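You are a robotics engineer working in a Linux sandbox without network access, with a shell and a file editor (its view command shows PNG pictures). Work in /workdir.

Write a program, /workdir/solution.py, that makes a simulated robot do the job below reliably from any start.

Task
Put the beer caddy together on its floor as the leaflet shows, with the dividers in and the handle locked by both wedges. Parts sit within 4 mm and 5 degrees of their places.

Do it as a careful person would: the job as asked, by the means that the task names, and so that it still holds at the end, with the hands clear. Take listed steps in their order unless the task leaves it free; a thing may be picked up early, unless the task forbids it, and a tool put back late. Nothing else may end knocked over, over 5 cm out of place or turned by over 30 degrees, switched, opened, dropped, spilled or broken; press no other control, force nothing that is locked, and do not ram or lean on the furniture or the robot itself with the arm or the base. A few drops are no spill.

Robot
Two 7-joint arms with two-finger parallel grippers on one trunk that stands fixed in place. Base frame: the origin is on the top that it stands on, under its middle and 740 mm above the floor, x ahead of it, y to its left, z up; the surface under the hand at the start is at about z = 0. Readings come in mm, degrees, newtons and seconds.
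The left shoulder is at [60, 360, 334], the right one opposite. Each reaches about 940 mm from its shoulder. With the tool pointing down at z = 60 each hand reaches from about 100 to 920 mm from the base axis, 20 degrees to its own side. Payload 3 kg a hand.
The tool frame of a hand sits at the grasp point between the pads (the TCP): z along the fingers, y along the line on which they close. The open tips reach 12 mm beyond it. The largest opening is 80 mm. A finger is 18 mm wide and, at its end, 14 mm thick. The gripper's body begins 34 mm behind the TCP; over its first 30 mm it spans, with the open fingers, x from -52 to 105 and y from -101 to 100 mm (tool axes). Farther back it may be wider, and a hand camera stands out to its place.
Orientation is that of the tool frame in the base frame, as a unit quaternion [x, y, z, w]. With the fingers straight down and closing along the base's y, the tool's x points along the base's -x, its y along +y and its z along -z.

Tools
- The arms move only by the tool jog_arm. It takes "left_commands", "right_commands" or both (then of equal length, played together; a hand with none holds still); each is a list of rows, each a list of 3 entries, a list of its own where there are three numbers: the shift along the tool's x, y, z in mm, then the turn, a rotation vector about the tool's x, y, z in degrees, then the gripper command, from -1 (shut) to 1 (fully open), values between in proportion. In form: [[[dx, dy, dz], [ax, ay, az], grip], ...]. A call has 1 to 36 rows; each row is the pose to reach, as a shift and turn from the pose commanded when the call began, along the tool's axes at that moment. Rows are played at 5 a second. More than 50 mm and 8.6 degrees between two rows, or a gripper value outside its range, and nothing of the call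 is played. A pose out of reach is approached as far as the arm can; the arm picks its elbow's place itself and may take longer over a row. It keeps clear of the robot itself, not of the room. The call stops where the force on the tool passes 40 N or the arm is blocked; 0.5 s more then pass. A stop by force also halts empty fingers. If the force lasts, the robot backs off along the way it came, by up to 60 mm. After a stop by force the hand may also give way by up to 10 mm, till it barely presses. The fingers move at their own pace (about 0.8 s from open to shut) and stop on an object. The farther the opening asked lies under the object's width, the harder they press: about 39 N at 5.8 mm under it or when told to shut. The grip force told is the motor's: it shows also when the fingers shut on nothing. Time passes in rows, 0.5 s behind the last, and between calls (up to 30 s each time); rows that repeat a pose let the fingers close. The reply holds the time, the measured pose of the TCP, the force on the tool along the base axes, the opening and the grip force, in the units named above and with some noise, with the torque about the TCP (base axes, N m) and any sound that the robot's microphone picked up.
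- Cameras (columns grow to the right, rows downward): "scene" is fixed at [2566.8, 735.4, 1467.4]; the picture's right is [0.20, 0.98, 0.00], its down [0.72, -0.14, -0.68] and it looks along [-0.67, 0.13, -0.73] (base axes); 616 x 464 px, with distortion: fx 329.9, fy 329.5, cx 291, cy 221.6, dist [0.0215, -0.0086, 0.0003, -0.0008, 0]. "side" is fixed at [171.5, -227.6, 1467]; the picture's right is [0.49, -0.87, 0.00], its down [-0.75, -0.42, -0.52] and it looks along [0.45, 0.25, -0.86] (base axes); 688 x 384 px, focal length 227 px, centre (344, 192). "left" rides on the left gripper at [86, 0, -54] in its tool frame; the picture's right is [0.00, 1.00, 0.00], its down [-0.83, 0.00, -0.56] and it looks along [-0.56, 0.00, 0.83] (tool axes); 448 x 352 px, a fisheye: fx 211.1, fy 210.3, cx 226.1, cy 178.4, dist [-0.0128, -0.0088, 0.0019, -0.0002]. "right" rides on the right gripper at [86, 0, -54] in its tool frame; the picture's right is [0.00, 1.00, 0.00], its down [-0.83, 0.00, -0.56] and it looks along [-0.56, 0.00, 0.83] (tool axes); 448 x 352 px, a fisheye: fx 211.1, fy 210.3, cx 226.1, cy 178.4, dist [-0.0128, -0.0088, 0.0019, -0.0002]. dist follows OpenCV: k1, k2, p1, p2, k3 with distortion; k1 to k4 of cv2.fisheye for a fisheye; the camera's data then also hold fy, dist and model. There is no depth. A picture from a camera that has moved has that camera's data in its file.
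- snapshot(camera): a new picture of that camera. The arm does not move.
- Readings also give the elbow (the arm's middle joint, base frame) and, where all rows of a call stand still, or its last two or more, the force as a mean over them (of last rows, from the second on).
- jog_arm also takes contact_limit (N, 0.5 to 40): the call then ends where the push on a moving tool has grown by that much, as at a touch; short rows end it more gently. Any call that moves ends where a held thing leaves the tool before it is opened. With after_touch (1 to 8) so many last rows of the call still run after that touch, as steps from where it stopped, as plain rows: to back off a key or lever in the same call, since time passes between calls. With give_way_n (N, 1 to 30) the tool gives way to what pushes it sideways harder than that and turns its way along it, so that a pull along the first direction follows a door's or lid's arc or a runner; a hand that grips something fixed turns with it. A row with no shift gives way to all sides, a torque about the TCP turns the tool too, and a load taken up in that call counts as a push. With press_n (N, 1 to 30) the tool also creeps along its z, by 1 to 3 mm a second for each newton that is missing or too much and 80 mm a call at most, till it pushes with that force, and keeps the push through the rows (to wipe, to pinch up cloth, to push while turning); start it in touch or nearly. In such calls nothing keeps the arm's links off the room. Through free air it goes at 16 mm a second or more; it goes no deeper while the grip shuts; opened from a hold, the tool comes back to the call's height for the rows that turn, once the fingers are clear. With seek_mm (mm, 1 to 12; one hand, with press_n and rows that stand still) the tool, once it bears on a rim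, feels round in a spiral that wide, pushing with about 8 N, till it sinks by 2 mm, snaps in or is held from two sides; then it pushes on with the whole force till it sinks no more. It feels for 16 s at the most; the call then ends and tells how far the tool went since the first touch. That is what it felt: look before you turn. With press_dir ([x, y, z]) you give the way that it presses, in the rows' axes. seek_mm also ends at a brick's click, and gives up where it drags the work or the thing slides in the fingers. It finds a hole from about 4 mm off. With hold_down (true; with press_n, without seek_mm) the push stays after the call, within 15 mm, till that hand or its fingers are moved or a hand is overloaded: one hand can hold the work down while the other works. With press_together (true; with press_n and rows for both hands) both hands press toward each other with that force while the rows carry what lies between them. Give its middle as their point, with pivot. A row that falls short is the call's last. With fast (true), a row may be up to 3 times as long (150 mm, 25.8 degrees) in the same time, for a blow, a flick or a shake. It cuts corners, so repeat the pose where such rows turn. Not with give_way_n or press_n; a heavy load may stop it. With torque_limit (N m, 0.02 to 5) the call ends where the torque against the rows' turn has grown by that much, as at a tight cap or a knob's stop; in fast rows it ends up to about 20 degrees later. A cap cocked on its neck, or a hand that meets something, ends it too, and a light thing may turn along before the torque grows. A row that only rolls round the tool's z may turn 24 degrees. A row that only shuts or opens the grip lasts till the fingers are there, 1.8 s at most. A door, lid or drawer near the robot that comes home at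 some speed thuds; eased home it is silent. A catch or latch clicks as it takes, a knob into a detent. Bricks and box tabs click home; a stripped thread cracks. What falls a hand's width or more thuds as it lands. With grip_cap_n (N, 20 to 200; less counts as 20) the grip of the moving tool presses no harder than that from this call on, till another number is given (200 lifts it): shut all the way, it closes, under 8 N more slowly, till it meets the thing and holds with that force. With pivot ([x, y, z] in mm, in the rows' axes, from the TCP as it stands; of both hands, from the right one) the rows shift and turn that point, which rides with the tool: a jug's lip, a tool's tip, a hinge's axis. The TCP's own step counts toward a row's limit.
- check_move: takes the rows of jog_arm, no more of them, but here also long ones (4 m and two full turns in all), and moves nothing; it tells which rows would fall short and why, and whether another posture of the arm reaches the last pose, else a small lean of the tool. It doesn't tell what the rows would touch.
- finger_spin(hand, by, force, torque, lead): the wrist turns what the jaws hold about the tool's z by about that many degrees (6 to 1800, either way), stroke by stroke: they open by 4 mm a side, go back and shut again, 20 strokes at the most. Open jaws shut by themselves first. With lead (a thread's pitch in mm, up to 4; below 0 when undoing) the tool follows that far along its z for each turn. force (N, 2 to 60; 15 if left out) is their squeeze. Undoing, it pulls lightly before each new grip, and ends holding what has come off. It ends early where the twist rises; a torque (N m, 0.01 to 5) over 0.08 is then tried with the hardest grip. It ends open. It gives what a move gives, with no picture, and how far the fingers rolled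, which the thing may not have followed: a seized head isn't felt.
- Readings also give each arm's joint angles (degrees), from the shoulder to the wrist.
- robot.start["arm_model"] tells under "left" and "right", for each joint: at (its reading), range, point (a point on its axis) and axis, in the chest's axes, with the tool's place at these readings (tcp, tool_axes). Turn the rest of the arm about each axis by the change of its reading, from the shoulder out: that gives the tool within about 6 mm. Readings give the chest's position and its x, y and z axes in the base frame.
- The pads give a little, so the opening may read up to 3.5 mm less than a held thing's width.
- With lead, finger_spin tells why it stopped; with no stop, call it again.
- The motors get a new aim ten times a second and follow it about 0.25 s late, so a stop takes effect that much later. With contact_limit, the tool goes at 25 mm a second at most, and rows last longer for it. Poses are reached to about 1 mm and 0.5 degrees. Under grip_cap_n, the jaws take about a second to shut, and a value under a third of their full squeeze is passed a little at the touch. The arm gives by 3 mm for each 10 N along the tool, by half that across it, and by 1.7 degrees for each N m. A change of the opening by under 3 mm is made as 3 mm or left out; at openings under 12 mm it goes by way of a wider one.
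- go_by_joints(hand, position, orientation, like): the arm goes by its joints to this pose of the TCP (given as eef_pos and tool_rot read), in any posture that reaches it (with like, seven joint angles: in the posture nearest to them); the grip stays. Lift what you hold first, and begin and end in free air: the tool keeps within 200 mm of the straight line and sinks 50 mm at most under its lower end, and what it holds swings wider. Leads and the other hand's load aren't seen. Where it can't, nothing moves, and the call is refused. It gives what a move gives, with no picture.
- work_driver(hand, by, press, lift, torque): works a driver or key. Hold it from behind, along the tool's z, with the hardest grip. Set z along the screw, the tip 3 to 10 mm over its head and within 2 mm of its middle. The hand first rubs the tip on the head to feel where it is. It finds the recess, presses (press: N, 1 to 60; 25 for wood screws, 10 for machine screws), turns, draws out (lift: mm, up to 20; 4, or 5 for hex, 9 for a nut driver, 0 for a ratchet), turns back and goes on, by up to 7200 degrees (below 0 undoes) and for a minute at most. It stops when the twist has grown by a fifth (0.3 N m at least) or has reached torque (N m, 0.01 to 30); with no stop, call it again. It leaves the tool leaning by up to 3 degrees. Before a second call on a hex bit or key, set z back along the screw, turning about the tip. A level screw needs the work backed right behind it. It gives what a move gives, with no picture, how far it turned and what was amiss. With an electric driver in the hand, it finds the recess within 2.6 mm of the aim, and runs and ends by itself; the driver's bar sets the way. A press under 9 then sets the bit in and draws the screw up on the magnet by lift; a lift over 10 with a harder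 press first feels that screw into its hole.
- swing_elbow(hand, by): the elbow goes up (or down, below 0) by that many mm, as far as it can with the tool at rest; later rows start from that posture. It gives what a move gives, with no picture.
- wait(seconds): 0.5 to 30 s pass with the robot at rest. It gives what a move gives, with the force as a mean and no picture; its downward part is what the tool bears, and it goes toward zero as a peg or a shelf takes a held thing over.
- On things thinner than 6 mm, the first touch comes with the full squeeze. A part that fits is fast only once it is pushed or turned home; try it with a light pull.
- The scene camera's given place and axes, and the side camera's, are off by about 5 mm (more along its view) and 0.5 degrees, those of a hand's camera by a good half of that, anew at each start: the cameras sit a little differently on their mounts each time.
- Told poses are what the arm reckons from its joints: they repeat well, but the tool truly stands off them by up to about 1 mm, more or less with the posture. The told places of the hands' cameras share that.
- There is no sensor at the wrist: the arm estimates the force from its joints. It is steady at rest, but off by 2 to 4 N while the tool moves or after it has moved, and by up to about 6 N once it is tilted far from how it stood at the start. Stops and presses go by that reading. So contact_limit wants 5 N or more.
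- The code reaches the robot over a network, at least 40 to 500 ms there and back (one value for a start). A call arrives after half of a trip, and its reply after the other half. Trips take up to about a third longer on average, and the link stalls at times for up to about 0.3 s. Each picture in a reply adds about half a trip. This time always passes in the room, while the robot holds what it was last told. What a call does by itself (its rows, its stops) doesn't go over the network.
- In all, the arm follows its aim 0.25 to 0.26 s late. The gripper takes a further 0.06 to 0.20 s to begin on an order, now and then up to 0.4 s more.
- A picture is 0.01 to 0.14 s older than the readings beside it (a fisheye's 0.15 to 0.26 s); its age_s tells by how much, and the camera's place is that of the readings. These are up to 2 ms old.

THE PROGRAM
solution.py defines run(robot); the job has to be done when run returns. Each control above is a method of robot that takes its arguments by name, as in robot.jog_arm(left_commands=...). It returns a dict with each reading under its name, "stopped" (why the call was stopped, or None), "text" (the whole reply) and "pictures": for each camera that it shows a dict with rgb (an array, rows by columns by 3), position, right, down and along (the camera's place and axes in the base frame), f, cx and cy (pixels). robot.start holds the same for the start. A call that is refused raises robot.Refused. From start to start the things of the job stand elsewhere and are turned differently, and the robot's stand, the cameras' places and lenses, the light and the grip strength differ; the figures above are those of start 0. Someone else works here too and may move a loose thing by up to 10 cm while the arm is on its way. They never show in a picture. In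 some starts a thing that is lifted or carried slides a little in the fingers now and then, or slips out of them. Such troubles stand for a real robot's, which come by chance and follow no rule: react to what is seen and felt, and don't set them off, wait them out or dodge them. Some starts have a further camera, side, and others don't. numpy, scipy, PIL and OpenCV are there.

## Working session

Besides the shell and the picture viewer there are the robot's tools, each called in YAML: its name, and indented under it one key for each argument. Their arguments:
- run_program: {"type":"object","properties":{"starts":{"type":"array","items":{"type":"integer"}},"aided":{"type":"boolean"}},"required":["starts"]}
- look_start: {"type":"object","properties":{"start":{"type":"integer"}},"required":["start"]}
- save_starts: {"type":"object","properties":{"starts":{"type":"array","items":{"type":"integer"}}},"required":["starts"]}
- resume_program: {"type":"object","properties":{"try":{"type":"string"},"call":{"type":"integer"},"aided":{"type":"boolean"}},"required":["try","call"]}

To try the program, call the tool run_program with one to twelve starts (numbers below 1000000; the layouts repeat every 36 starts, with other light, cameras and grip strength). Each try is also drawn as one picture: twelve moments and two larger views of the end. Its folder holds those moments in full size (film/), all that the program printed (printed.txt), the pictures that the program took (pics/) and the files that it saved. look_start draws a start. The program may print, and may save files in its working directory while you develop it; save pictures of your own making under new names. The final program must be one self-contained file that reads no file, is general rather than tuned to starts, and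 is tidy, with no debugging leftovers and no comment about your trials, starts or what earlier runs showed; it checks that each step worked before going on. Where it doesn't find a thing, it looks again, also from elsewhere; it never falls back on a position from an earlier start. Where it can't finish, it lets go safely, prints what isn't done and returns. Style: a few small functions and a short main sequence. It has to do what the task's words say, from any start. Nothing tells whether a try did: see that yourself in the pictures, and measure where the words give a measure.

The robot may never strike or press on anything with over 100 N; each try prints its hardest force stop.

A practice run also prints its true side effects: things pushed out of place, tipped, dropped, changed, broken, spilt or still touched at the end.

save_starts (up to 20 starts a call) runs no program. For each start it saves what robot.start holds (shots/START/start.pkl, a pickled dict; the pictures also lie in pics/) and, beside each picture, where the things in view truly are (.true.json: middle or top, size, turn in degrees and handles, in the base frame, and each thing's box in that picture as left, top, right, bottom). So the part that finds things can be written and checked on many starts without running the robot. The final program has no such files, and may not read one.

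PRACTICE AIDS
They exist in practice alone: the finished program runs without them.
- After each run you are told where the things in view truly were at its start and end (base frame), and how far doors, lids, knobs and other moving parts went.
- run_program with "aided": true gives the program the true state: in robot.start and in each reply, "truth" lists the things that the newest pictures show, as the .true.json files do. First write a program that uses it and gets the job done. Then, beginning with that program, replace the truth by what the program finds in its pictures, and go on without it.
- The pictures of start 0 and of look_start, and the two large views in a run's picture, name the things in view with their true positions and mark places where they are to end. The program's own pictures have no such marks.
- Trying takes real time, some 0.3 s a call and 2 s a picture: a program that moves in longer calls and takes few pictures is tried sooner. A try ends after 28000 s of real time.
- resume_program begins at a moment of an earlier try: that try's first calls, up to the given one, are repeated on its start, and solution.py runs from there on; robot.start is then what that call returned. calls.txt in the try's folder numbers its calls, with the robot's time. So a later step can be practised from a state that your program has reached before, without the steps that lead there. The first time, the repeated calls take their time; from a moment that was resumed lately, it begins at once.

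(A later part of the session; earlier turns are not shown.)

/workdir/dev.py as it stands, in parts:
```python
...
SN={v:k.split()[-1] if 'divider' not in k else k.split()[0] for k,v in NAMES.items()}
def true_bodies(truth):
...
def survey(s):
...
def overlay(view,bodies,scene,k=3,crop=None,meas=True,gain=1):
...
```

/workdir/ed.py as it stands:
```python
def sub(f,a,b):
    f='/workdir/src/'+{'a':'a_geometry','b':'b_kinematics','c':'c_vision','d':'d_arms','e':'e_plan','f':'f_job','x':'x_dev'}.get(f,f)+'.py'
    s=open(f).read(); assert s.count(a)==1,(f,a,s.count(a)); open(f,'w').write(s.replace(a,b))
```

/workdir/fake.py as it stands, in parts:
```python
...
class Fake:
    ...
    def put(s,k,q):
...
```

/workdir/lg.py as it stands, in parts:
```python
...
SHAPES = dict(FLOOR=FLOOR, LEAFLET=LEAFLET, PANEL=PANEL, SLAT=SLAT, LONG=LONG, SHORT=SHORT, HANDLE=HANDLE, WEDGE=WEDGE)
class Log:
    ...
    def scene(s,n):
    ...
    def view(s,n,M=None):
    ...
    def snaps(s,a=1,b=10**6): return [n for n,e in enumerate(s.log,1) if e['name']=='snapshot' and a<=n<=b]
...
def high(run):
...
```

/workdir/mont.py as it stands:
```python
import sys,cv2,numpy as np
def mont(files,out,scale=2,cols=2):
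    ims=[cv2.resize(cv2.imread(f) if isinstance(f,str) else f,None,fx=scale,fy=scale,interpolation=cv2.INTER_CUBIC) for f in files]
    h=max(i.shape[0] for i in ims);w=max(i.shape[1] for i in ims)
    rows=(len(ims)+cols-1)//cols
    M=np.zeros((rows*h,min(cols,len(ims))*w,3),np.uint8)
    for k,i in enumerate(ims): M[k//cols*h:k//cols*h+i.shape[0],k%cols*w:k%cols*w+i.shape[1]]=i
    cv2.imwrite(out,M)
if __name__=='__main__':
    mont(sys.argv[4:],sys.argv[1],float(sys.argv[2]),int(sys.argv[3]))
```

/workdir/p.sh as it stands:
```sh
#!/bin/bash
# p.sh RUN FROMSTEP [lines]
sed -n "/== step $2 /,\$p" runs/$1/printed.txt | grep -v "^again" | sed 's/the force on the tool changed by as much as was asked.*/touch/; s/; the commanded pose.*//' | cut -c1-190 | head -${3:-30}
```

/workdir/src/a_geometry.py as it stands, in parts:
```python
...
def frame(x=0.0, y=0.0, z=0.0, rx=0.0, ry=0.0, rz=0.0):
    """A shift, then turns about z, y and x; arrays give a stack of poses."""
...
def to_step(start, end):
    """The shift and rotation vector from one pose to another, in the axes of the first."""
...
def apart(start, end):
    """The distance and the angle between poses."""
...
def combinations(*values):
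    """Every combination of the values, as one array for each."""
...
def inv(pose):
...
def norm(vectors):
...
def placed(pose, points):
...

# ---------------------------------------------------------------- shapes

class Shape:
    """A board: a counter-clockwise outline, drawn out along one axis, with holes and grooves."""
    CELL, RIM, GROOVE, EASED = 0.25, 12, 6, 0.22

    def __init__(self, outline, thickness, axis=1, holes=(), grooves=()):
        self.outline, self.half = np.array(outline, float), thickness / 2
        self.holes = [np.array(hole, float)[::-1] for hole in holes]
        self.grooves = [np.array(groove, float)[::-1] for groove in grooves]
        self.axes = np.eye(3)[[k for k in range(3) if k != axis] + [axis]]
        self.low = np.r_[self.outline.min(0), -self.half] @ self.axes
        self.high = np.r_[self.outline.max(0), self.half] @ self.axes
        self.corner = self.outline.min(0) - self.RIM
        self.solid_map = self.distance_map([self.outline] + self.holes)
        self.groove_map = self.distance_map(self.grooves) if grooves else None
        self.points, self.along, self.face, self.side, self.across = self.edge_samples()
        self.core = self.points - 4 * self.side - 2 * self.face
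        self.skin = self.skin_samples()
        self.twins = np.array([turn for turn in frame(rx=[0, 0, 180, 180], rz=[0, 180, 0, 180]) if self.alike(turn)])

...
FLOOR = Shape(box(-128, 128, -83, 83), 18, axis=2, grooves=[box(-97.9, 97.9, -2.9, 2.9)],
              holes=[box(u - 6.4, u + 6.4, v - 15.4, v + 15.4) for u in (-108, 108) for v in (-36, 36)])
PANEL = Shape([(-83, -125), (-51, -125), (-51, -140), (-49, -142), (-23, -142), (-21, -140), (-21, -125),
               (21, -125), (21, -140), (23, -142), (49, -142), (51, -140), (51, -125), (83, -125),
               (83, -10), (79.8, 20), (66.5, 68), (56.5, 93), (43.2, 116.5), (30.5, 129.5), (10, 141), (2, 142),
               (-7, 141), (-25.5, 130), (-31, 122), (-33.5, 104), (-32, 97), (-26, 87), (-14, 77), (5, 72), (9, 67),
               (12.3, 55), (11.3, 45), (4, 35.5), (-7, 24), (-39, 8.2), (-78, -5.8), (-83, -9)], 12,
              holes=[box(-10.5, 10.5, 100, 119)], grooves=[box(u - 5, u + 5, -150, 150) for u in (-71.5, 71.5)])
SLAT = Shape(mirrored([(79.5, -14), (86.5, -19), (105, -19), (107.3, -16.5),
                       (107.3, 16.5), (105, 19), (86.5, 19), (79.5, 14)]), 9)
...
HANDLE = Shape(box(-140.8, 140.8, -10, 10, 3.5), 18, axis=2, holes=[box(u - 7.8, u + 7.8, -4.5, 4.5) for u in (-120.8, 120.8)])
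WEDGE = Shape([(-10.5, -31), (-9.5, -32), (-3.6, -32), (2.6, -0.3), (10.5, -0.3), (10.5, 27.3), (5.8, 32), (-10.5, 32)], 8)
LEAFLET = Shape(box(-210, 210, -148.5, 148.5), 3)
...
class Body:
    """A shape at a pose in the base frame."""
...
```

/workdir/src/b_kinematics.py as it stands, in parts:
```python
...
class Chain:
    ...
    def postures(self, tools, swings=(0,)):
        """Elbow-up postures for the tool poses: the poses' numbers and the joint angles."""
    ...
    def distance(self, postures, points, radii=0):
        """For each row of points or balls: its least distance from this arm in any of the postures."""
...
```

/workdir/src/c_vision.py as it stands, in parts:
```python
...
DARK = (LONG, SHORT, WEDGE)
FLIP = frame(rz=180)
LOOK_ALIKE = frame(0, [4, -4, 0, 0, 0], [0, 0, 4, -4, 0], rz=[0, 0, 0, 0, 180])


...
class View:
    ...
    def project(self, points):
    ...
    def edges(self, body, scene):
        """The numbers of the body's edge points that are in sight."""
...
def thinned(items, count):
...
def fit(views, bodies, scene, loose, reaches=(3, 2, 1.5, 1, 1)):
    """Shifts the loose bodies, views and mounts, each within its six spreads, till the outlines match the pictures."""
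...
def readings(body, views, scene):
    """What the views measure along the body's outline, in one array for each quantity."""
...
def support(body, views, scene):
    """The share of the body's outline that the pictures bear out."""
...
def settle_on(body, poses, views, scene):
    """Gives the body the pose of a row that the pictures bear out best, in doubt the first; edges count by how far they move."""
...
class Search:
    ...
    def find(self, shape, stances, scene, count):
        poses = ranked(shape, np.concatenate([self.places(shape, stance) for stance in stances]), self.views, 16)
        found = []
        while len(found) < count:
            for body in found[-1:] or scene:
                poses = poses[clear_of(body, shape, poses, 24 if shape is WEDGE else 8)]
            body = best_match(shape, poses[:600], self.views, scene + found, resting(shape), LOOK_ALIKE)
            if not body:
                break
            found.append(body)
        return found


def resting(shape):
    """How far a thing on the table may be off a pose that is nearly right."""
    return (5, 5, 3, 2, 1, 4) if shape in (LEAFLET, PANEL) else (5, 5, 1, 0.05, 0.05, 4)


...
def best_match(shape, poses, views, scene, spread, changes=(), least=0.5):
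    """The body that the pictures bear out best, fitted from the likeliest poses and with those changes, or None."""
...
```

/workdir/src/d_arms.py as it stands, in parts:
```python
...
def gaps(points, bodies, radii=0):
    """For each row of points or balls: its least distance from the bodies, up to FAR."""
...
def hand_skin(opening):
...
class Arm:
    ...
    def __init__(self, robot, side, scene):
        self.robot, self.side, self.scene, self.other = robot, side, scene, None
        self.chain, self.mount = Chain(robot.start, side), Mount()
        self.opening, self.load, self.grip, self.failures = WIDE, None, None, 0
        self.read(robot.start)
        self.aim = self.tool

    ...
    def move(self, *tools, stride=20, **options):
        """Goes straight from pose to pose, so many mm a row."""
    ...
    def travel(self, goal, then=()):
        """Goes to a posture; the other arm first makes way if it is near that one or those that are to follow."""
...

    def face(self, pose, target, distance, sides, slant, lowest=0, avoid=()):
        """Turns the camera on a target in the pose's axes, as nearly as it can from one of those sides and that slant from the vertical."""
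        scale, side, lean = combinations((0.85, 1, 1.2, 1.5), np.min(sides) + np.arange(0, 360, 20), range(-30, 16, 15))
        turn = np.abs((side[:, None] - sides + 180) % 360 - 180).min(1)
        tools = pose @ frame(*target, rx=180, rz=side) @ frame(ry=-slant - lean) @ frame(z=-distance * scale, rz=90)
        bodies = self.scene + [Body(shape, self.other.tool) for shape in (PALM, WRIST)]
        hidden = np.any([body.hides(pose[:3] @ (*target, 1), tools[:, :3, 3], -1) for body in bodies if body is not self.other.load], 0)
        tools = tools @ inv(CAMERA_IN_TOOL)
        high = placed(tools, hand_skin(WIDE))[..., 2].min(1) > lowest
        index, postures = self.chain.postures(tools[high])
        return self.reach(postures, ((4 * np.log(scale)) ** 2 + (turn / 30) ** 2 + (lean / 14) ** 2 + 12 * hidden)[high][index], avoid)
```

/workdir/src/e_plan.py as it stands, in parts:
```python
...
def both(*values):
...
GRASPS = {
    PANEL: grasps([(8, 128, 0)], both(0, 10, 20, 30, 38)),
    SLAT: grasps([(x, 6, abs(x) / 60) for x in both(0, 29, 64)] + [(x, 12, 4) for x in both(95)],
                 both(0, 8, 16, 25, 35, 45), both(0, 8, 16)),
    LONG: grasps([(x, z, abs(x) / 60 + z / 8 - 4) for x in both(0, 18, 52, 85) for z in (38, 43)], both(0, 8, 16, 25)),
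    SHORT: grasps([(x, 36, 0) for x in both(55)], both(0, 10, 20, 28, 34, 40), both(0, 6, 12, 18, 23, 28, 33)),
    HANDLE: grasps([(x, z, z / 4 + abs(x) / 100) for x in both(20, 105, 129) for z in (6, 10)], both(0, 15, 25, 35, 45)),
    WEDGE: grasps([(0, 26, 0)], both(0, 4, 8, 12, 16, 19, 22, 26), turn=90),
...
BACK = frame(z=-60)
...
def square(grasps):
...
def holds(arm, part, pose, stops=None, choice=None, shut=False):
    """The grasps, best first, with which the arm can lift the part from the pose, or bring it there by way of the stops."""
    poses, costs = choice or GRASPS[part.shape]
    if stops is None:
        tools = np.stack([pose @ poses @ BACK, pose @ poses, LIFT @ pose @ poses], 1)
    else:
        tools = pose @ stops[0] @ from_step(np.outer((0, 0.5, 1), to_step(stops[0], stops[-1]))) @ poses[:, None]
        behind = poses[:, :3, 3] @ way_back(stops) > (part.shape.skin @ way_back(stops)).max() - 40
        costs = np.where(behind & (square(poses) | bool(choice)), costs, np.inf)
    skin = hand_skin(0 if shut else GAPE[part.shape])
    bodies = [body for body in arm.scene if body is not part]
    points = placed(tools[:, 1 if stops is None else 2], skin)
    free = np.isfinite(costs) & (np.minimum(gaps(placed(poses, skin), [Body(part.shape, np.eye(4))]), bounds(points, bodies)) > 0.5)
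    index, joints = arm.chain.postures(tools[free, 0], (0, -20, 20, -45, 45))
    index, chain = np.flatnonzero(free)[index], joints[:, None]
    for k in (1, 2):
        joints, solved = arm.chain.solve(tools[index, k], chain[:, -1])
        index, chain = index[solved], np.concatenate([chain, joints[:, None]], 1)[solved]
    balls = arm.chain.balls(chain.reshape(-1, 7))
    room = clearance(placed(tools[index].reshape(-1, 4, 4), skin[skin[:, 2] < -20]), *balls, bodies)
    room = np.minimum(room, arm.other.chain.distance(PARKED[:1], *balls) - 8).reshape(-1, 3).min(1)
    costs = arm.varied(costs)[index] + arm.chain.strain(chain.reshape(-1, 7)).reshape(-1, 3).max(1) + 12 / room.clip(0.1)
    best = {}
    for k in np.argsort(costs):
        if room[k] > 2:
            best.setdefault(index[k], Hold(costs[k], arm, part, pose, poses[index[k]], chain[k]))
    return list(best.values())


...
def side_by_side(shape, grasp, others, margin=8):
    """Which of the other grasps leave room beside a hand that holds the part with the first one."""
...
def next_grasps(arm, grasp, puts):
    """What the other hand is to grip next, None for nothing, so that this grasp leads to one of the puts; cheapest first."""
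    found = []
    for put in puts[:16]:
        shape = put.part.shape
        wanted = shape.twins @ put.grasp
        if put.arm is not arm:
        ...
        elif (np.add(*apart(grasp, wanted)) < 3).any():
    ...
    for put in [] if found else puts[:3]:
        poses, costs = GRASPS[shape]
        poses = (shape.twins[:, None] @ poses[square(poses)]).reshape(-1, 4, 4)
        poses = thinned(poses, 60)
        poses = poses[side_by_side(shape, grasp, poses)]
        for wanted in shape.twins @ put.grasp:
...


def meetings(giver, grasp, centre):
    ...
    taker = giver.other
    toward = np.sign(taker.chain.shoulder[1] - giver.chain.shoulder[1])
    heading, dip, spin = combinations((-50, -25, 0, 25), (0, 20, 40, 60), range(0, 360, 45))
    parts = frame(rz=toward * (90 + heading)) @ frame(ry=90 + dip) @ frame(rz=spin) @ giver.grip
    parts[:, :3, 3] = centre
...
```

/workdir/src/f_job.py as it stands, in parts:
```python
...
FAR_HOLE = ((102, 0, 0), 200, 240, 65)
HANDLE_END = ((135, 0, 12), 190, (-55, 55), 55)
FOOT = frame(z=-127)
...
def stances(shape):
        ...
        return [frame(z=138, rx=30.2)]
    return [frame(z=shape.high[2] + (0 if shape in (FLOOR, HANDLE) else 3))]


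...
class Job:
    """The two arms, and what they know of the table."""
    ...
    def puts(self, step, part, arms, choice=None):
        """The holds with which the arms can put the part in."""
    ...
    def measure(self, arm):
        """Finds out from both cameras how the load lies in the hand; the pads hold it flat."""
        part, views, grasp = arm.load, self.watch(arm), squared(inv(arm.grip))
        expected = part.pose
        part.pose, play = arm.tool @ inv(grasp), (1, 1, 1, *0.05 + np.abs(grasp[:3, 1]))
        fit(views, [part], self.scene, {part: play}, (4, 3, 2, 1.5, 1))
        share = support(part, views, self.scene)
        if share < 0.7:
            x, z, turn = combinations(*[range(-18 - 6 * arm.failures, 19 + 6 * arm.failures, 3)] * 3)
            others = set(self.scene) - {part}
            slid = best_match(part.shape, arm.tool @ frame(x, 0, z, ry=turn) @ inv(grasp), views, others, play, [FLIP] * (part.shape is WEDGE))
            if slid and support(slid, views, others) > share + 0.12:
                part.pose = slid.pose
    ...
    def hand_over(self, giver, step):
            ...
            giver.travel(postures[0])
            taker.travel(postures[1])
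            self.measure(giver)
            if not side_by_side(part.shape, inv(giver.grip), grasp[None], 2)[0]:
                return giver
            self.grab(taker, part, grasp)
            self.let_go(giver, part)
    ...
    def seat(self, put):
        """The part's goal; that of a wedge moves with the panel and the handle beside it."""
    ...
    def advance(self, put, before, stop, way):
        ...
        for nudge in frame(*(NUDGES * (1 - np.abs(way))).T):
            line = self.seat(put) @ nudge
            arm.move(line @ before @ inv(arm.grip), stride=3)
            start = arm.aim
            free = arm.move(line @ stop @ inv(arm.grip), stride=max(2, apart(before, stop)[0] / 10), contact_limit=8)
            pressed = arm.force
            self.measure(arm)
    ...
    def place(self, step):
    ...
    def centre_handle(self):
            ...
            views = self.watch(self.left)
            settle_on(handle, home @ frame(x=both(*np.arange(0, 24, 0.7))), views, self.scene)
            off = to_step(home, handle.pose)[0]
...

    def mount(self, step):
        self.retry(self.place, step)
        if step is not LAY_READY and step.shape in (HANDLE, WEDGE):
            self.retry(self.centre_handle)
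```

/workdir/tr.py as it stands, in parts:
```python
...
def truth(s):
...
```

View /workdir/tmp/m.png

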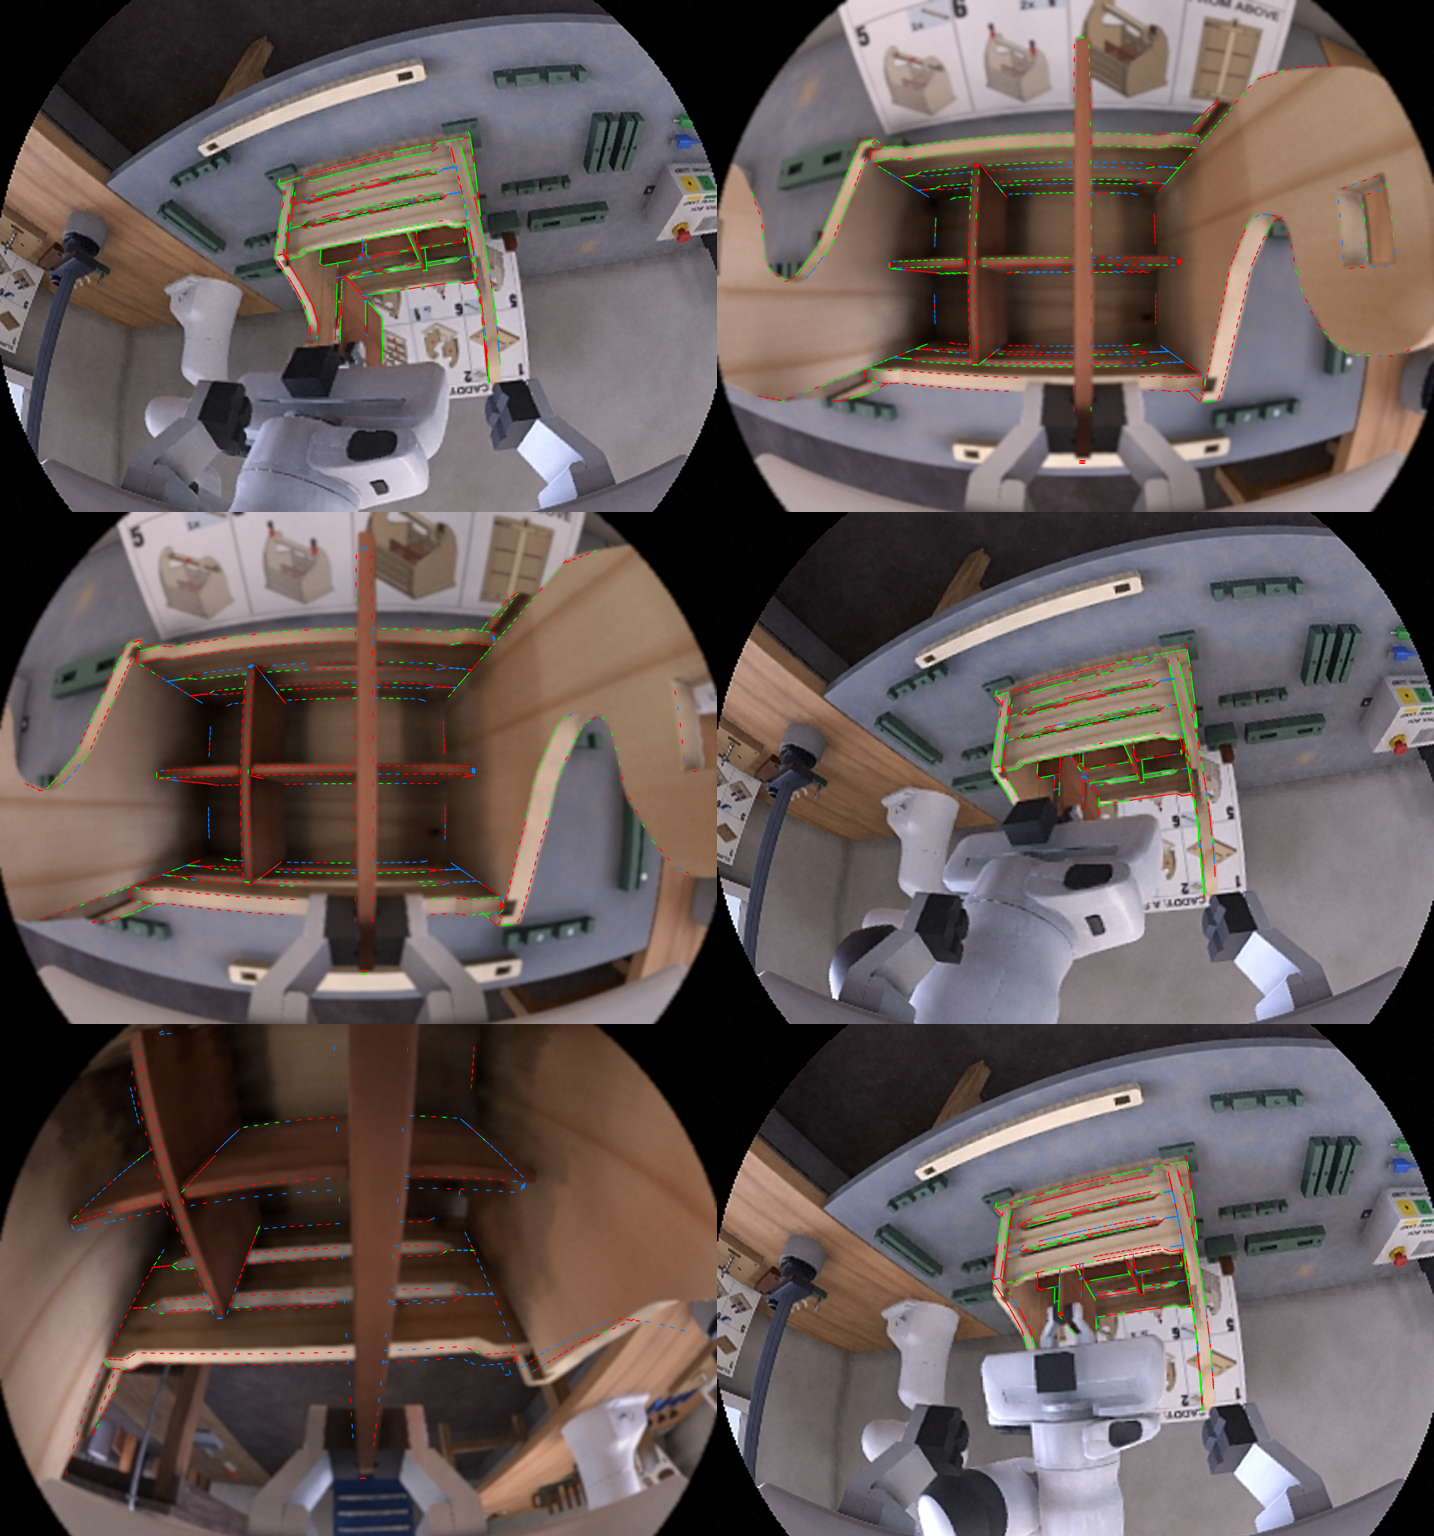

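```bash
cd /workdir && ./p.sh 017_start15 10 14;  ./p.sh 017_start14 10 14; ./p.sh 017_start11 10 16
```

```text
== step 10 short divider call 705 clock 1187.3 cpu 233
[0.86, 0.85] pick right [ 920.6 -131.1   50.3] moved [-0.2 -0.6  0.0 -0.1  0.0 -0.3]
width 14.0 force [-7.6 -0.8  4.0]
REFUSED go_by_joints it found no way there; nothing moved
[0.66, 0.57, 0.52] in hand 0.65 [ 0.8 -0.8 -0.7  0.0  1.0  0.0]
[0.53, 0.47, 0.46] in hand 0.59 [ 0.7  0.1 -0.2 -0.0 -0.1 -0.0]
stop [  0.0   0.0 120.0] nudge [0.0 0.0 0.0] True [ 1.7 -0.6  2.4] lag -0.8 sway [-1.7 -1.7] off [ 0.5  0.3 -1.0  0.1  0.2 -0.3]
  #729 stopped in row 11 (right hand): touch
[0.63, 0.61, 0.54] in hand 0.6 [ 2.3 -0.2  4.7 -0.0 -2.7  0.0]
stop [ 0.0  0.0 92.0] nudge [0.0 0.0 0.0] False [-0.2  1.4 -0.4] lag 14.5 sway [-1.7 -1.7] off [ 2.0  0.7 11.2  0.2 -2.9 -0.2]
[0.54, 0.47, 0.33] in hand 0.28 [ 6.1 -0.3  9.0 -0.0 -3.7 -0.0]
stop [ 0.0  0.0 92.0] nudge [0.0 0.0 0.0] True [1.1 1.3 3.0] lag 14.1 sway [-1.7 -1.7] off [ 6.0  0.1  9.5 -0.1 -3.9 -0.1]
[0.42, 0.4, 0.37] in hand 0.53 [-0.9  0.4  0.4 -0.0 -1.0 -0.0]
stop [ 0.0  0.0 92.0] nudge [0.0 0.5 0.0] True [1.4 2.6 4.6] lag 3.0 sway [-1.7  1.7] off [-2.1  1.2  1.7  0.2 -1.1 -0.1]
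== step 10 short divider call 559 clock 909.6 cpu 202
[0.52, 0.52, 0.43] pick right [ 920.8 -130.0   42.4] moved [-1.3 -4.6  0.1  0.1 -0.0  0.6]
width 16.3 force [-12.0  -0.8   2.0]
REFUSED go_by_joints it found no way there; nothing moved
[0.77, 0.59, 0.55] in hand 0.33 [ 6.2 -0.2  9.1  0.0 -4.3  0.0]
in hand 0.8 [-1.8 -0.8  1.9 -0.1  0.6 -0.0]
width 4.8 force [-3.0  0.8 -0.5]
[0.47, 0.37, 0.34] in hand 0.61 [ 0.1  0.0 -2.2  0.2  0.6 -0.2]
[0.49, 0.46, 0.35] in hand 0.59 [-0.7  0.0  0.7  0.0 -0.7 -0.0]
stop [  0.0   0.0 120.0] nudge [0.0 0.0 0.0] True [1.6 1.6 0.6] lag 0.9 sway [0.6 0.6] off [-0.9  0.3  0.4 -0.1 -0.5  0.0]
[0.43, 0.38, 0.36] in hand 0.63 [ 1.1 -0.2 -0.2 -0.0 -0.1  0.0]
stop [ 0.0  0.0 92.0] nudge [0.0 0.0 0.0] True [-0.1  1.1 -0.4] lag 0.2 sway [0.6 0.0] off [ 1.3 -0.0 -0.1  0.3 -0.2 -0.1]
[0.45, 0.35, 0.31] in hand 0.68 [ 0.8  0.2  0.1 -0.0 -0.1 -0.0]
stop [ 0.0  0.0 75.0] nudge [0.0 0.0 0.0] True [ 1.7  1.0 -0.5] lag 0.1 sway [0.6 0.6] off [ 0.5  0.2  0.0 -0.2  0.0 -0.1]
== step 10 short divider call 545 clock 1006.7 cpu 219
[0.73, 0.73, 0.73] pick right [ 921.7 -130.7   49.0] moved [-0.3 -0.5  0.1 -0.0 -0.0 -0.3]
width 13.0 force [-11.2   0.2   2.5]
REFUSED go_by_joints it found no way there; nothing moved
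[0.62, 0.59, 0.54] in hand 0.53 [ 2.2  0.3 -1.1  0.0 -3.8  0.0]
[0.61, 0.58, 0.54] in hand 0.6 [ 0.3 -0.2  0.3 -0.0 -1.1  0.0]
stop [  0.0   0.0 120.0] nudge [0.0 0.0 0.0] True [ 0.5  1.6 -0.9] lag 1.0 sway [ 0.6 -0.6] off [ 0.2 -0.3 -0.0  0.1 -0.9 -0.2]
  #569 stopped in row 8 (right hand): touch
[0.69, 0.58, 0.52] in hand 0.69 [-1.0 -0.1  0.9  0.0 -1.1 -0.0]
stop [ 0.0  0.0 92.0] nudge [0.0 0.0 0.0] False [1.6 0.7 0.9] lag 17.3 sway [ 0.0 -0.6] off [-1.4 -0.3 16.2  0.3 -0.9 -0.1]
[0.59, 0.56, 0.52] in hand 0.69 [ 0.0  0.1 -0.1  0.0 -0.3 -0.0]
stop [ 0.0  0.0 92.0] nudge [0.0 0.0 0.0] True [1.4 0.9 0.5] lag 0.2 sway [ 0.0 -0.6] off [ 0.7 -0.1 -0.2 -0.0 -0.4 -0.1]
in hand 0.72 [ 0.3 -0.6 -0.3 -0.0  0.5  0.0]
stop [ 0.0  0.0 75.0] nudge [0.0 0.0 0.0] True [ 1.5 -0.6  0.9] lag -0.3 sway [ 0.0 -0.6] off [ 0.8 -0.7 -0.7 -0.1  0.4 -0.0]
in hand 0.88 [ 0.1 -0.1  0.1 -0.0  0.4 -0.0]
stop [ 0.0  0.0 34.0] nudge [0.0 0.0 0.0] True [1.7 2.2 1.5] lag 0.1 sway [ 0.6 -0.6] off [ 0.1 -0.6  0.1 -0.1 -0.0 -0.1]
```

```bash
cd /workdir && python - <<'E'
from ed import sub
# puts that lean toward the watcher hide the part
sub('e','''        costs = np.where(behind & (square(poses) | bool(choice)), costs, np.inf)
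''','''        screening = 15 * (arm.sign * tools[:, 0, 1, 2] - 0.15).clip(0)
        costs = np.where(behind & (square(poses) | bool(choice)), costs + screening, np.inf)
''')
sub('e','''    toward = np.sign(taker.chain.shoulder[1] - giver.chain.shoulder[1])
''','')
sub('e','toward * (90 + heading)','taker.sign * (90 + heading)')
sub('d','''        self.opening, self.load,''','''        self.sign = np.sign(self.chain.shoulder[1])
        self.opening, self.load,''')
sub('e','''        poses, costs = GRASPS[shape]
        poses = (shape.twins[:, None] @ poses[square(poses)]).reshape(-1, 4, 4)
        poses = thinned(poses, 60)
''','''        poses, costs = GRASPS[shape]
        poses = (HALF_TURNS[:, None] @ poses[square(poses) & (costs < 4)]).reshape(-1, 4, 4)
        poses = thinned(poses[shape.distance(poses[:, :3, 3]) < 0], 60)
''')
sub('a','''for turn in frame(rx=[0, 0, 180, 180], rz=[0, 180, 0, 180]) if''','''for turn in HALF_TURNS if''')
sub('a','''# ---------------------------------------------------------------- shapes
''','''# ---------------------------------------------------------------- shapes

HALF_TURNS = frame(rx=[0, 0, 180, 180], rz=[0, 180, 0, 180])
FLIP = HALF_TURNS[1]

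''')
sub('c','''FLIP = frame(rz=180)
LOOK_ALIKE = frame(0, [4, -4, 0, 0, 0], [0, 0, 4, -4, 0], rz=[0, 0, 0, 0, 180])
''','')
sub('c','resting(shape), LOOK_ALIKE)','resting(shape), look_alikes(shape))')
sub('c','''def resting(shape):''','''def look_alikes(shape):
    """Changes of a resting part's pose that are easily overlooked."""
    return [FLIP, *frame(y=(4, -4)), *(frame(z=(4, -4)) if shape is SLAT else ())]


def resting(shape):''')
sub('c','else (5, 5, 1, 0.05, 0.05, 4)','else (5, 5, 0.2 if shape in DARK else 1, 0.05, 0.05, 4)')
sub('f','(FLOOR, HANDLE) else 3))]','(FLOOR, HANDLE) else 3.7))]')
sub('d','''    def face(self, pose, target, distance, sides, slant, lowest=0, avoid=()):''','''    def face(self, pose, target, distance, sides, slant, lowest=0, avoid=(), rolls=(0,)):''')
sub('d','''        scale, side, lean = combinations((0.85, 1, 1.2, 1.5), np.min(sides) + np.arange(0, 360, 20), range(-30, 16, 15))''','''        scale, side, lean, roll = combinations((0.85, 1, 1.2, 1.5), np.min(sides) + np.arange(0, 360, 20), range(-30, 16, 15), rolls)''')
sub('d','frame(z=-distance * scale, rz=90)','frame(z=-distance * scale, rz=90 + roll)')
sub('f','''            taker.travel(postures[1])
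            self.measure(giver)
            if not side_by_side(part.shape, inv(giver.grip), grasp[None], 2)[0]:
                return giver
''','''            expected = part.pose
            taker.face(expected, *FACE_ON, rolls=range(0, 360, 90))
            self.measure(giver)
            if max(apart(expected, part.pose)) > 5:
                return giver
            taker.travel(postures[1])
''')
sub('f','''HANDLE_END =''','''FACE_ON = ((0, 0, 0), 240, (-90, 90), 85)
HANDLE_END =''')
sub('f','''            x, z, turn = combinations(*[range(-18 - 6 * arm.failures, 19 + 6 * arm.failures, 3)] * 3)
            others = set(self.scene) - {part}
            slid = best_match(part.shape, arm.tool @ frame(x, 0, z, ry=turn) @ inv(grasp), views, others, play, [FLIP] * (part.shape is WEDGE))
''','''            x, z, turn = combinations(range(-24, 25, 3), range(-24, 25, 3), both(*range(0, 90 if arm.failures else 19, 3)))
            grips, others = frame(x, 0, z, ry=turn) @ inv(grasp), set(self.scene) - {part}
            grips = grips[part.shape.distance(inv(grips)[:, :3, 3]) < 11]
            slid = best_match(part.shape, arm.tool @ grips, views, others, play, [FLIP] * (part.shape is WEDGE))
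''')
sub('f','''            line = self.seat(put) @ nudge
            arm.move(line @ before @ inv(arm.grip), stride=3)
            start = arm.aim
            free = arm.move(line @ stop @ inv(arm.grip), stride=max(2, apart(before, stop)[0] / 10), contact_limit=8)
''','''            start, end = tools = self.seat(put) @ nudge @ [before, stop] @ inv(arm.grip)
            if apart(put.grasp, inv(arm.grip))[1] > 12 or gaps(placed(tools, hand_skin(round(arm.width))), self.built).min() < -2:
                break
            arm.move(start, stride=3)
            free = arm.move(end, stride=max(2, apart(before, stop)[0] / 10), contact_limit=8)
''')
sub('f','''    def mount(self, step):
''','''    def mount(self, step):
        """Does a step; a handle that no hand can push all the way in is left to be centred from its middle."""
        if step.shape is HANDLE and not self.puts(step, Body(HANDLE, None), self.arms):
            step = step._replace(stops=step.stops[:-1])
''')
sub('f','np.arange(0, 24, 0.7)','np.arange(0, 36, 0.7)')
sub('e','''[(x, z, z / 4 + abs(x) / 100) for x in both(20, 105, 129) for z in (6, 10)]''','''[(x, z, z / 4 + abs(x) / 100) for x in both(20, 105, 129) for z in (6, 10)]''')
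E
cat > t_s.py <<'E'
# replays the survey on logged pictures
from lg import *
import dev
from fake import Fake,truth
dev.print=lambda *a,**k:None
for g in sys.argv[1:]:
  for d in sorted(glob.glob('runs/'+g)):
    run=d.split('/')[1]; L=Log(run); n=int(run.split('start')[1]); J=Job(Fake(n%36)); M={a.side:a.mount for a in J.arms}
    end=next((k for k,e in enumerate(L.log,1) if e['name']=='snapshot' and 'pick' in e['where']),len(L.log))
    S=L.snaps(1,end-1)[:14]; V=[L.view(k,M) for k in S]; groups=[V[2:8],V[8:]]
    J.look=lambda *a:V[:2]; J.tour=lambda *a:groups.pop(0); J.right.park=lambda:0; t=time.time()
    try: J.survey()
    except Trouble as e: print(run,e); continue
    T=true_bodies(truth(n%36)); out=[]
    for tb in T:
        c=[b for b in J.scene if b.shape is tb.shape]
        if not c: out.append('NO '+SN[tb.shape]); continue
        b=min(c,key=lambda b:norm(b.place-tb.place)); tp=min(tb.pose@(b.shape.twins if b.shape not in(PANEL,WEDGE) else HALF_TURNS),key=lambda q:apart(q,b.pose)[1]); s=to_step(tp,b.pose)
        if np.abs(s).max()>(2.5 if b.shape is not LEAFLET else 8): out.append(f'{SN[b.shape]}{tb.place[0]:.0f}{s.round().astype(int).tolist()}')
    print(run,len(V),len(J.scene),f'{time.time()-t:.0f}s',*out,flush=True)
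E
(python t_s.py '017_*' > tmp/s1.txt 2>&1 & python t_s.py '016_*' '015_*' > tmp/s2.txt 2>&1; wait); cat tmp/s1.txt tmp/s2.txt
```

```text
017_start10 14 16 41s
017_start11 14 16 67s
017_start12 14 16 37s long225[0, -5, 0, 0, 0, 0]
017_start14 14 16 40s
017_start15 14 16 38s wedge730[-214, -109, 0, 0, 0, 90]
016_start6 14 16 30s
016_start7 14 16 47s
016_start8 14 16 43s long225[0, -4, 0, 0, 0, -1]
016_start9 14 16 37s
015_start2 14 16 70s
015_start3 14 16 37s long225[0, -4, 0, 0, 0, 0]
015_start4 14 16 40s long225[0, 4, 0, 0, 0, 0]
015_start5 14 16 37s
```

```bash
cd /workdir && cat > t_s2.py <<'E'
from lg import *
import dev
from fake import Fake,truth
run=sys.argv[1]; SH=SHAPES[sys.argv[2]]; L=Log(run); n=int(run.split('start')[1]); J=Job(Fake(n%36)); M={a.side:a.mount for a in J.arms}
V=[L.view(k,M) for k in L.snaps()[:14]]; groups=[V[2:8],V[8:]]
J.look=lambda *a:V[:2]; J.tour=lambda *a:groups.pop(0); J.right.park=lambda:0
dev.print=lambda *a,**k:None
_s=dev.support
def sp(b,v,s):
    r=_s(b,v,s)
    if b.shape is SH: print(b.place.round(1),round(to_step(np.eye(4),b.pose)[5]),round(r,2),len(readings(b,v,s)[2]))
    return r
dev.support=sp
J.survey()
T=[b for b in true_bodies(truth(n%36)) if b.shape is SH]; ims=[]
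oth=[b for b in J.scene if b.shape is not SH]; tb=T[-1]; print('true'); fit(V,[tb],oth,{tb:resting(SH)},(1.5,1,1)); sp(tb,V,oth)
for v in V:
    if len(v.edges(tb,oth))>2:
        S=int(sys.argv[3]); c=v.project(tb.place).astype(int).clip(S,(448-S,352-S)); ims.append(overlay(v,[tb],oth,150//S,(c[0]-S,c[1]-S,c[0]+S,c[1]+S)))
mont(ims,'tmp/m.png',1,5)
E
python t_s2.py 017_start12 LONG 75 > tmp/s1.txt; python t_s2.py 017_start15 WEDGE 25; cat tmp/s1.txt
```

```text
[ 728.6 -284.6   35.5] -180 0.63 467
[ 390.3 -284.3   35.6] 0 0.68 381
[ 729.7 -285.    35.7] 1 0.72 405
[ 389.4 -284.5   35.7] 178 0.79 344
[ 390.9 -282.4   35.6] -17 0.58 365
[ 390.2 -284.3   35.6] -2 0.67 376
[ 389.4 -284.5   35.7] 178 0.77 344
[ 389.4 -284.5   35.7] 178 0.77 344
[ 728.6 -284.6   35.5] -180 0.63 467
[ 729.7 -285.    35.7] 1 0.72 405
[ 729.8 -284.2   35.7] 54 0.38 404
[ 730.2 -281.7   35.7] -25 0.42 421
[ 944.9 -177.3   35.7] -90 0.73 20
[ 944.8 -176.1   35.7] 90 0.73 16
[ 944.9 -176.9   35.7] -90 0.67 18
[ 940.9 -177.2   35.7] -90 0.5 6
true
[ 729.6 -285.    36. ] 1 0.7 405
[ 228.9 -119.6   51.7] 90 0.63 566
[ 229.  -119.4   51.7] 90 0.62 566
[ 229.  -119.6   51.7] 90 0.63 566
[ 228.9 -119.6   51.7] 90 0.63 566
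[ 228.9 -119.5   51.7] 90 0.63 566
[ 228.9 -119.6   51.7] -90 0.63 566
[ 224.8 -119.8   51.7] 90 0.61 542
[ 229.  -119.6   51.7] 90 0.63 566
true
[ 225.4 -120.    51.9] -90 0.65 542
```

View /workdir/tmp/m.png

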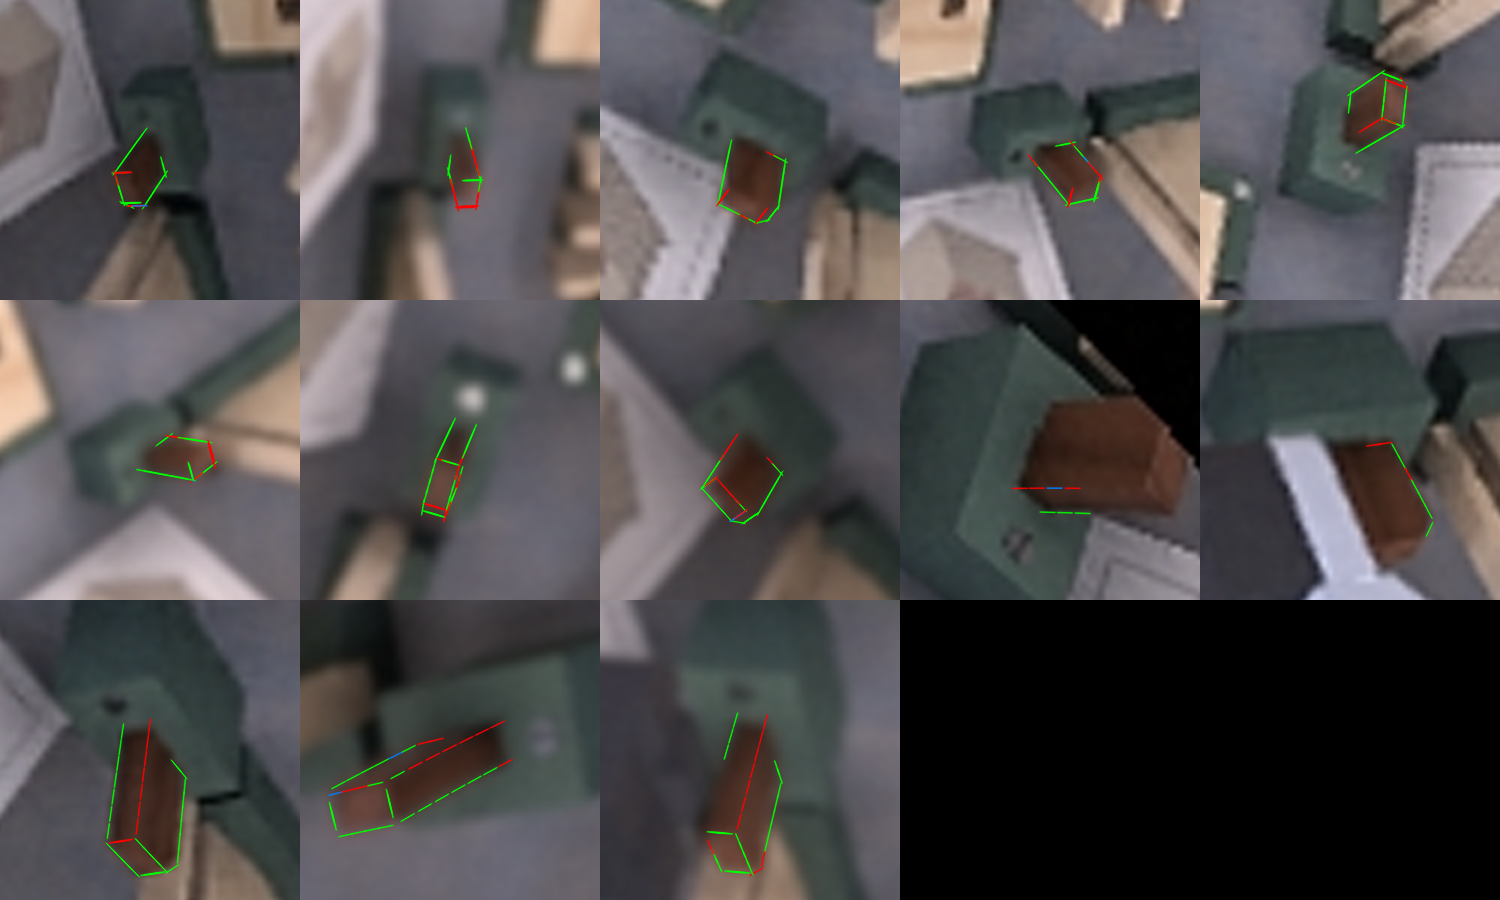

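```bash
cd /workdir && python - <<'E'
from ed import sub
sub('c','(len(sharp) + 6)','(len(sharp) + 3 * len(views) + 1)')
E
cat > t_pk.py <<'E'
from lg import *
import dev
from tr import truth
dev.print=lambda *a,**k:None
for run in sys.argv[1:]:
  for d in sorted(glob.glob('runs/'+run)):
    run=d.split('/')[1]; L=Log(run); T=true_bodies(truth(int(run.split('start')[1])%36)); out=[]
    for n in L.snaps():
        if 'pick' not in L.log[n-1]['where']: continue
        v=L.view(n); B,built,_=L.scene(n); tcp=(v.tool@inv(BACK))[:3,3]; p=min((b for b in B if b not in built),key=lambda b:b.distance(tcp)); oth=set(B)-{p}; r=[]
        for dx in (0,25,-11):
            P=p.pose@frame(dx); swing=100/p.shape.high[0]
            if dx and p.shape is WEDGE: continue
            y,yaw=combinations(range(-9,10),swing*np.arange(-4,4.1,.8)); s=best_match(p.shape,P@frame(y=y,rz=yaw),[v],oth,(swing / 3, 1, 0.3, 0.5, 0.1, swing),(),0.4)
            if s: settle_on(s,s.pose@frame(x=both(*np.arange(0,0.4*p.shape.high[0],0.7))),[v],oth)
            r.append(s and round(to_step(p.pose,s.pose)[0]))
        out.append(f'{SN[p.shape][:3]}{n}{r}'.replace(' ','') if any(x is None or abs(x)>2 for x in r) else '.')
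    print(run,*out,flush=True)
E
(python t_pk.py '017_*' > tmp/s1.txt 2>&1 & python t_pk.py '016_*' '015_*' > tmp/s2.txt 2>&1; wait); cat tmp/s1.txt tmp/s2.txt
```

```text
017_start10 bar54[-1,26,-11] pan76[-3,25,-2] pan111[0,-1,-20] pan149[-6,-5,-6] . sla236[3,26,-14] sla296[-1,61,21] sla384[-1,23,23] sla528[-2,25,-11] . . sho677[0,25,-11] sho717[0,None,1] . . . . .
017_start11 bar53[0,28,-11] pan75[-4,-3,-3] pan110[0,0,-18] . . sla250[0,60,0] sla306[0,29,-11] sla360[0,-2,-3] sla415[1,38,1] . sho509[-1,25,-11] sho549[0,None,None] bar599[0,28,27] bar638[29,29,-11] bar676[27,27,27] bar714[29,29,29] bar754[27,27,27]
017_start12 . pan75[-2,18,-2] pan110[1,None,-19] . sla190[1,25,-17] sla263[0,61,21] . sla372[2,27,27] sla427[-2,-3,-2] . . sla542[-1,26,-1] sla582[-2,25,-4] sla643[-1,-2,-3]
017_start14 bar54[0,25,-11] pan77[0,0,-5] pan113[0,0,-19] . sla204[1,25,13] sla264[-1,61,21] sla320[-1,30,-11] . sla429[3,1,3] . sho523[0,25,-11] sho563[-1,None,None] . . bar704[0,1,-10] bar742[-1,26,-13] .
017_start15 bar55[1,25,-11] pan78[-5,17,-5] pan114[1,1,-18] . sla201[1,25,-11] sla288[0,61,-21] sla327[0,25,-11] sla382[-1,31,-11] sla421[6,27,27] sla457[8,26,27] sla514[-1,-17,-17] sla572[-1,-1,-3] lon628[2,3,2] sho669[0,None,-11] sho709[0,None,None]
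016_start6 bar54[0,25,-11] pan67[-4,-4,-4] pan103[0,-1,-19] bar140[0,25,-11] . . . . .
016_start7 bar54[0,26,-11] pan67[-5,25,-5] pan103[1,7,-18] bar140[-1,-2,-13]
016_start8 bar54[0,26,-11] pan67[-6,25,-5] pan103[0,None,-19] .
016_start9 bar54[0,26,-12] pan67[-3,-4,-4] pan103[0,1,-18] . sho187[2,None,None] sho228[0,None,None] bar276[0,0,-12] . . .
015_start2 pan53[-4,-4,-3] pan89[0,0,-13] .
015_start3 pan53[-6,None,-6] pan89[0,None,-11] .
015_start4 pan54[-6,-1,-6] pan90[-1,None,-13] pan126[0,None,-12]
015_start5 pan53[-6,-5,-5] pan89[0,0,-13] . sho163[0,25,-11] sho213[-1,-1,None] . sho286[-1,None,-1]
```

```bash
cd /workdir && ./p.sh 017_start11 -1 8; python - <<'E'
from lg import *
L=Log('017_start11')
out=[]
for n in L.snaps(60,600):
    v=L.view(n); B,built,loads=L.scene(n); h=[b for b in B if b.shape is HANDLE][0]
    if h in loads.values(): continue
    a=Body(HANDLE,h.pose); b=Body(HANDLE,frame(28)@h.pose); oth=set(B)-{h}
    if len(v.edges(a,oth))>60: out.append(f'{n}{v.side[0]}:{support(b,[v],oth)-support(a,[v],oth):+.2f}')
print(*out)
E
```

```text
== step -1 handle call 49 clock 101.6 cpu 59
[0.74, 0.74, 0.74] pick right [581.1 -14.6   9.0] moved [  0.1 -10.8  -0.2   0.1   0.0   1.4]
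width 19.4 force [ 0.1  1.6 -0.2]
[0.4, 0.35, 0.34] in hand 0.52 [-0.9 -0.5 -0.3 -0.0  0.3  0.1]
[0.37, 0.32, 0.25] in hand 0.68 [ 1.8 -0.4 -0.6  0.0 -0.6 -0.1]
stop [0.0 0.0 0.5] nudge [0.0 0.0 0.0] True [-0.2  0.7 -1.3] lag 1.2 sway [] off [ 2.2 -0.2 -0.4 -0.0 -0.6 -0.0]
== step 0 end panel call 71 clock 170.1 cpu 63
[0.79, 0.78, 0.78] pick right [ 850.7 -300.2  146.0] moved [-0.0  0.1  0.0 -0.1 -0.0 -0.2]
84r:+0.21 89r:+0.25 94r:+0.22 99r:+0.25 105r:+0.20 110l:+0.19 120r:+0.02 125r:+0.00 130r:+0.01 135r:+0.01 141r:+0.04 158r:+0.18 163r:+0.28 168r:+0.12 173r:+0.11 184r:+0.20 190r:+0.02 219l:+0.26 220r:+0.02 224l:+0.24 225r:+0.06 229l:+0.27 230r:+0.06 234l:+0.25 235r:+0.06 239l:+0.19 245l:+0.25 246r:+0.06 250l:+0.06 276r:+0.19 281r:+0.26 286r:+0.11 291r:+0.08 302r:+0.18 329r:+0.26 330l:+0.17 334r:+0.22 335l:+0.27 339r:+0.18 340l:+0.19 344r:+0.15 345l:+0.18 349r:+0.04 350l:+0.19 355r:+0.25 356l:+0.18 382l:+0.24 387l:+0.15 392l:+0.16 408l:+0.22 437l:+0.27 438r:+0.00 442l:+0.18 443r:+0.05 447l:+0.05 448r:+0.01 452l:+0.02 453r:+0.03 457l:+0.05 463l:+0.28 483l:+0.29 562l:+0.18 567l:+0.18 572l:+0.18 578l:+0.20 583l:+0.18 588l:+0.20 593r:+0.13 594l:+0.17
```

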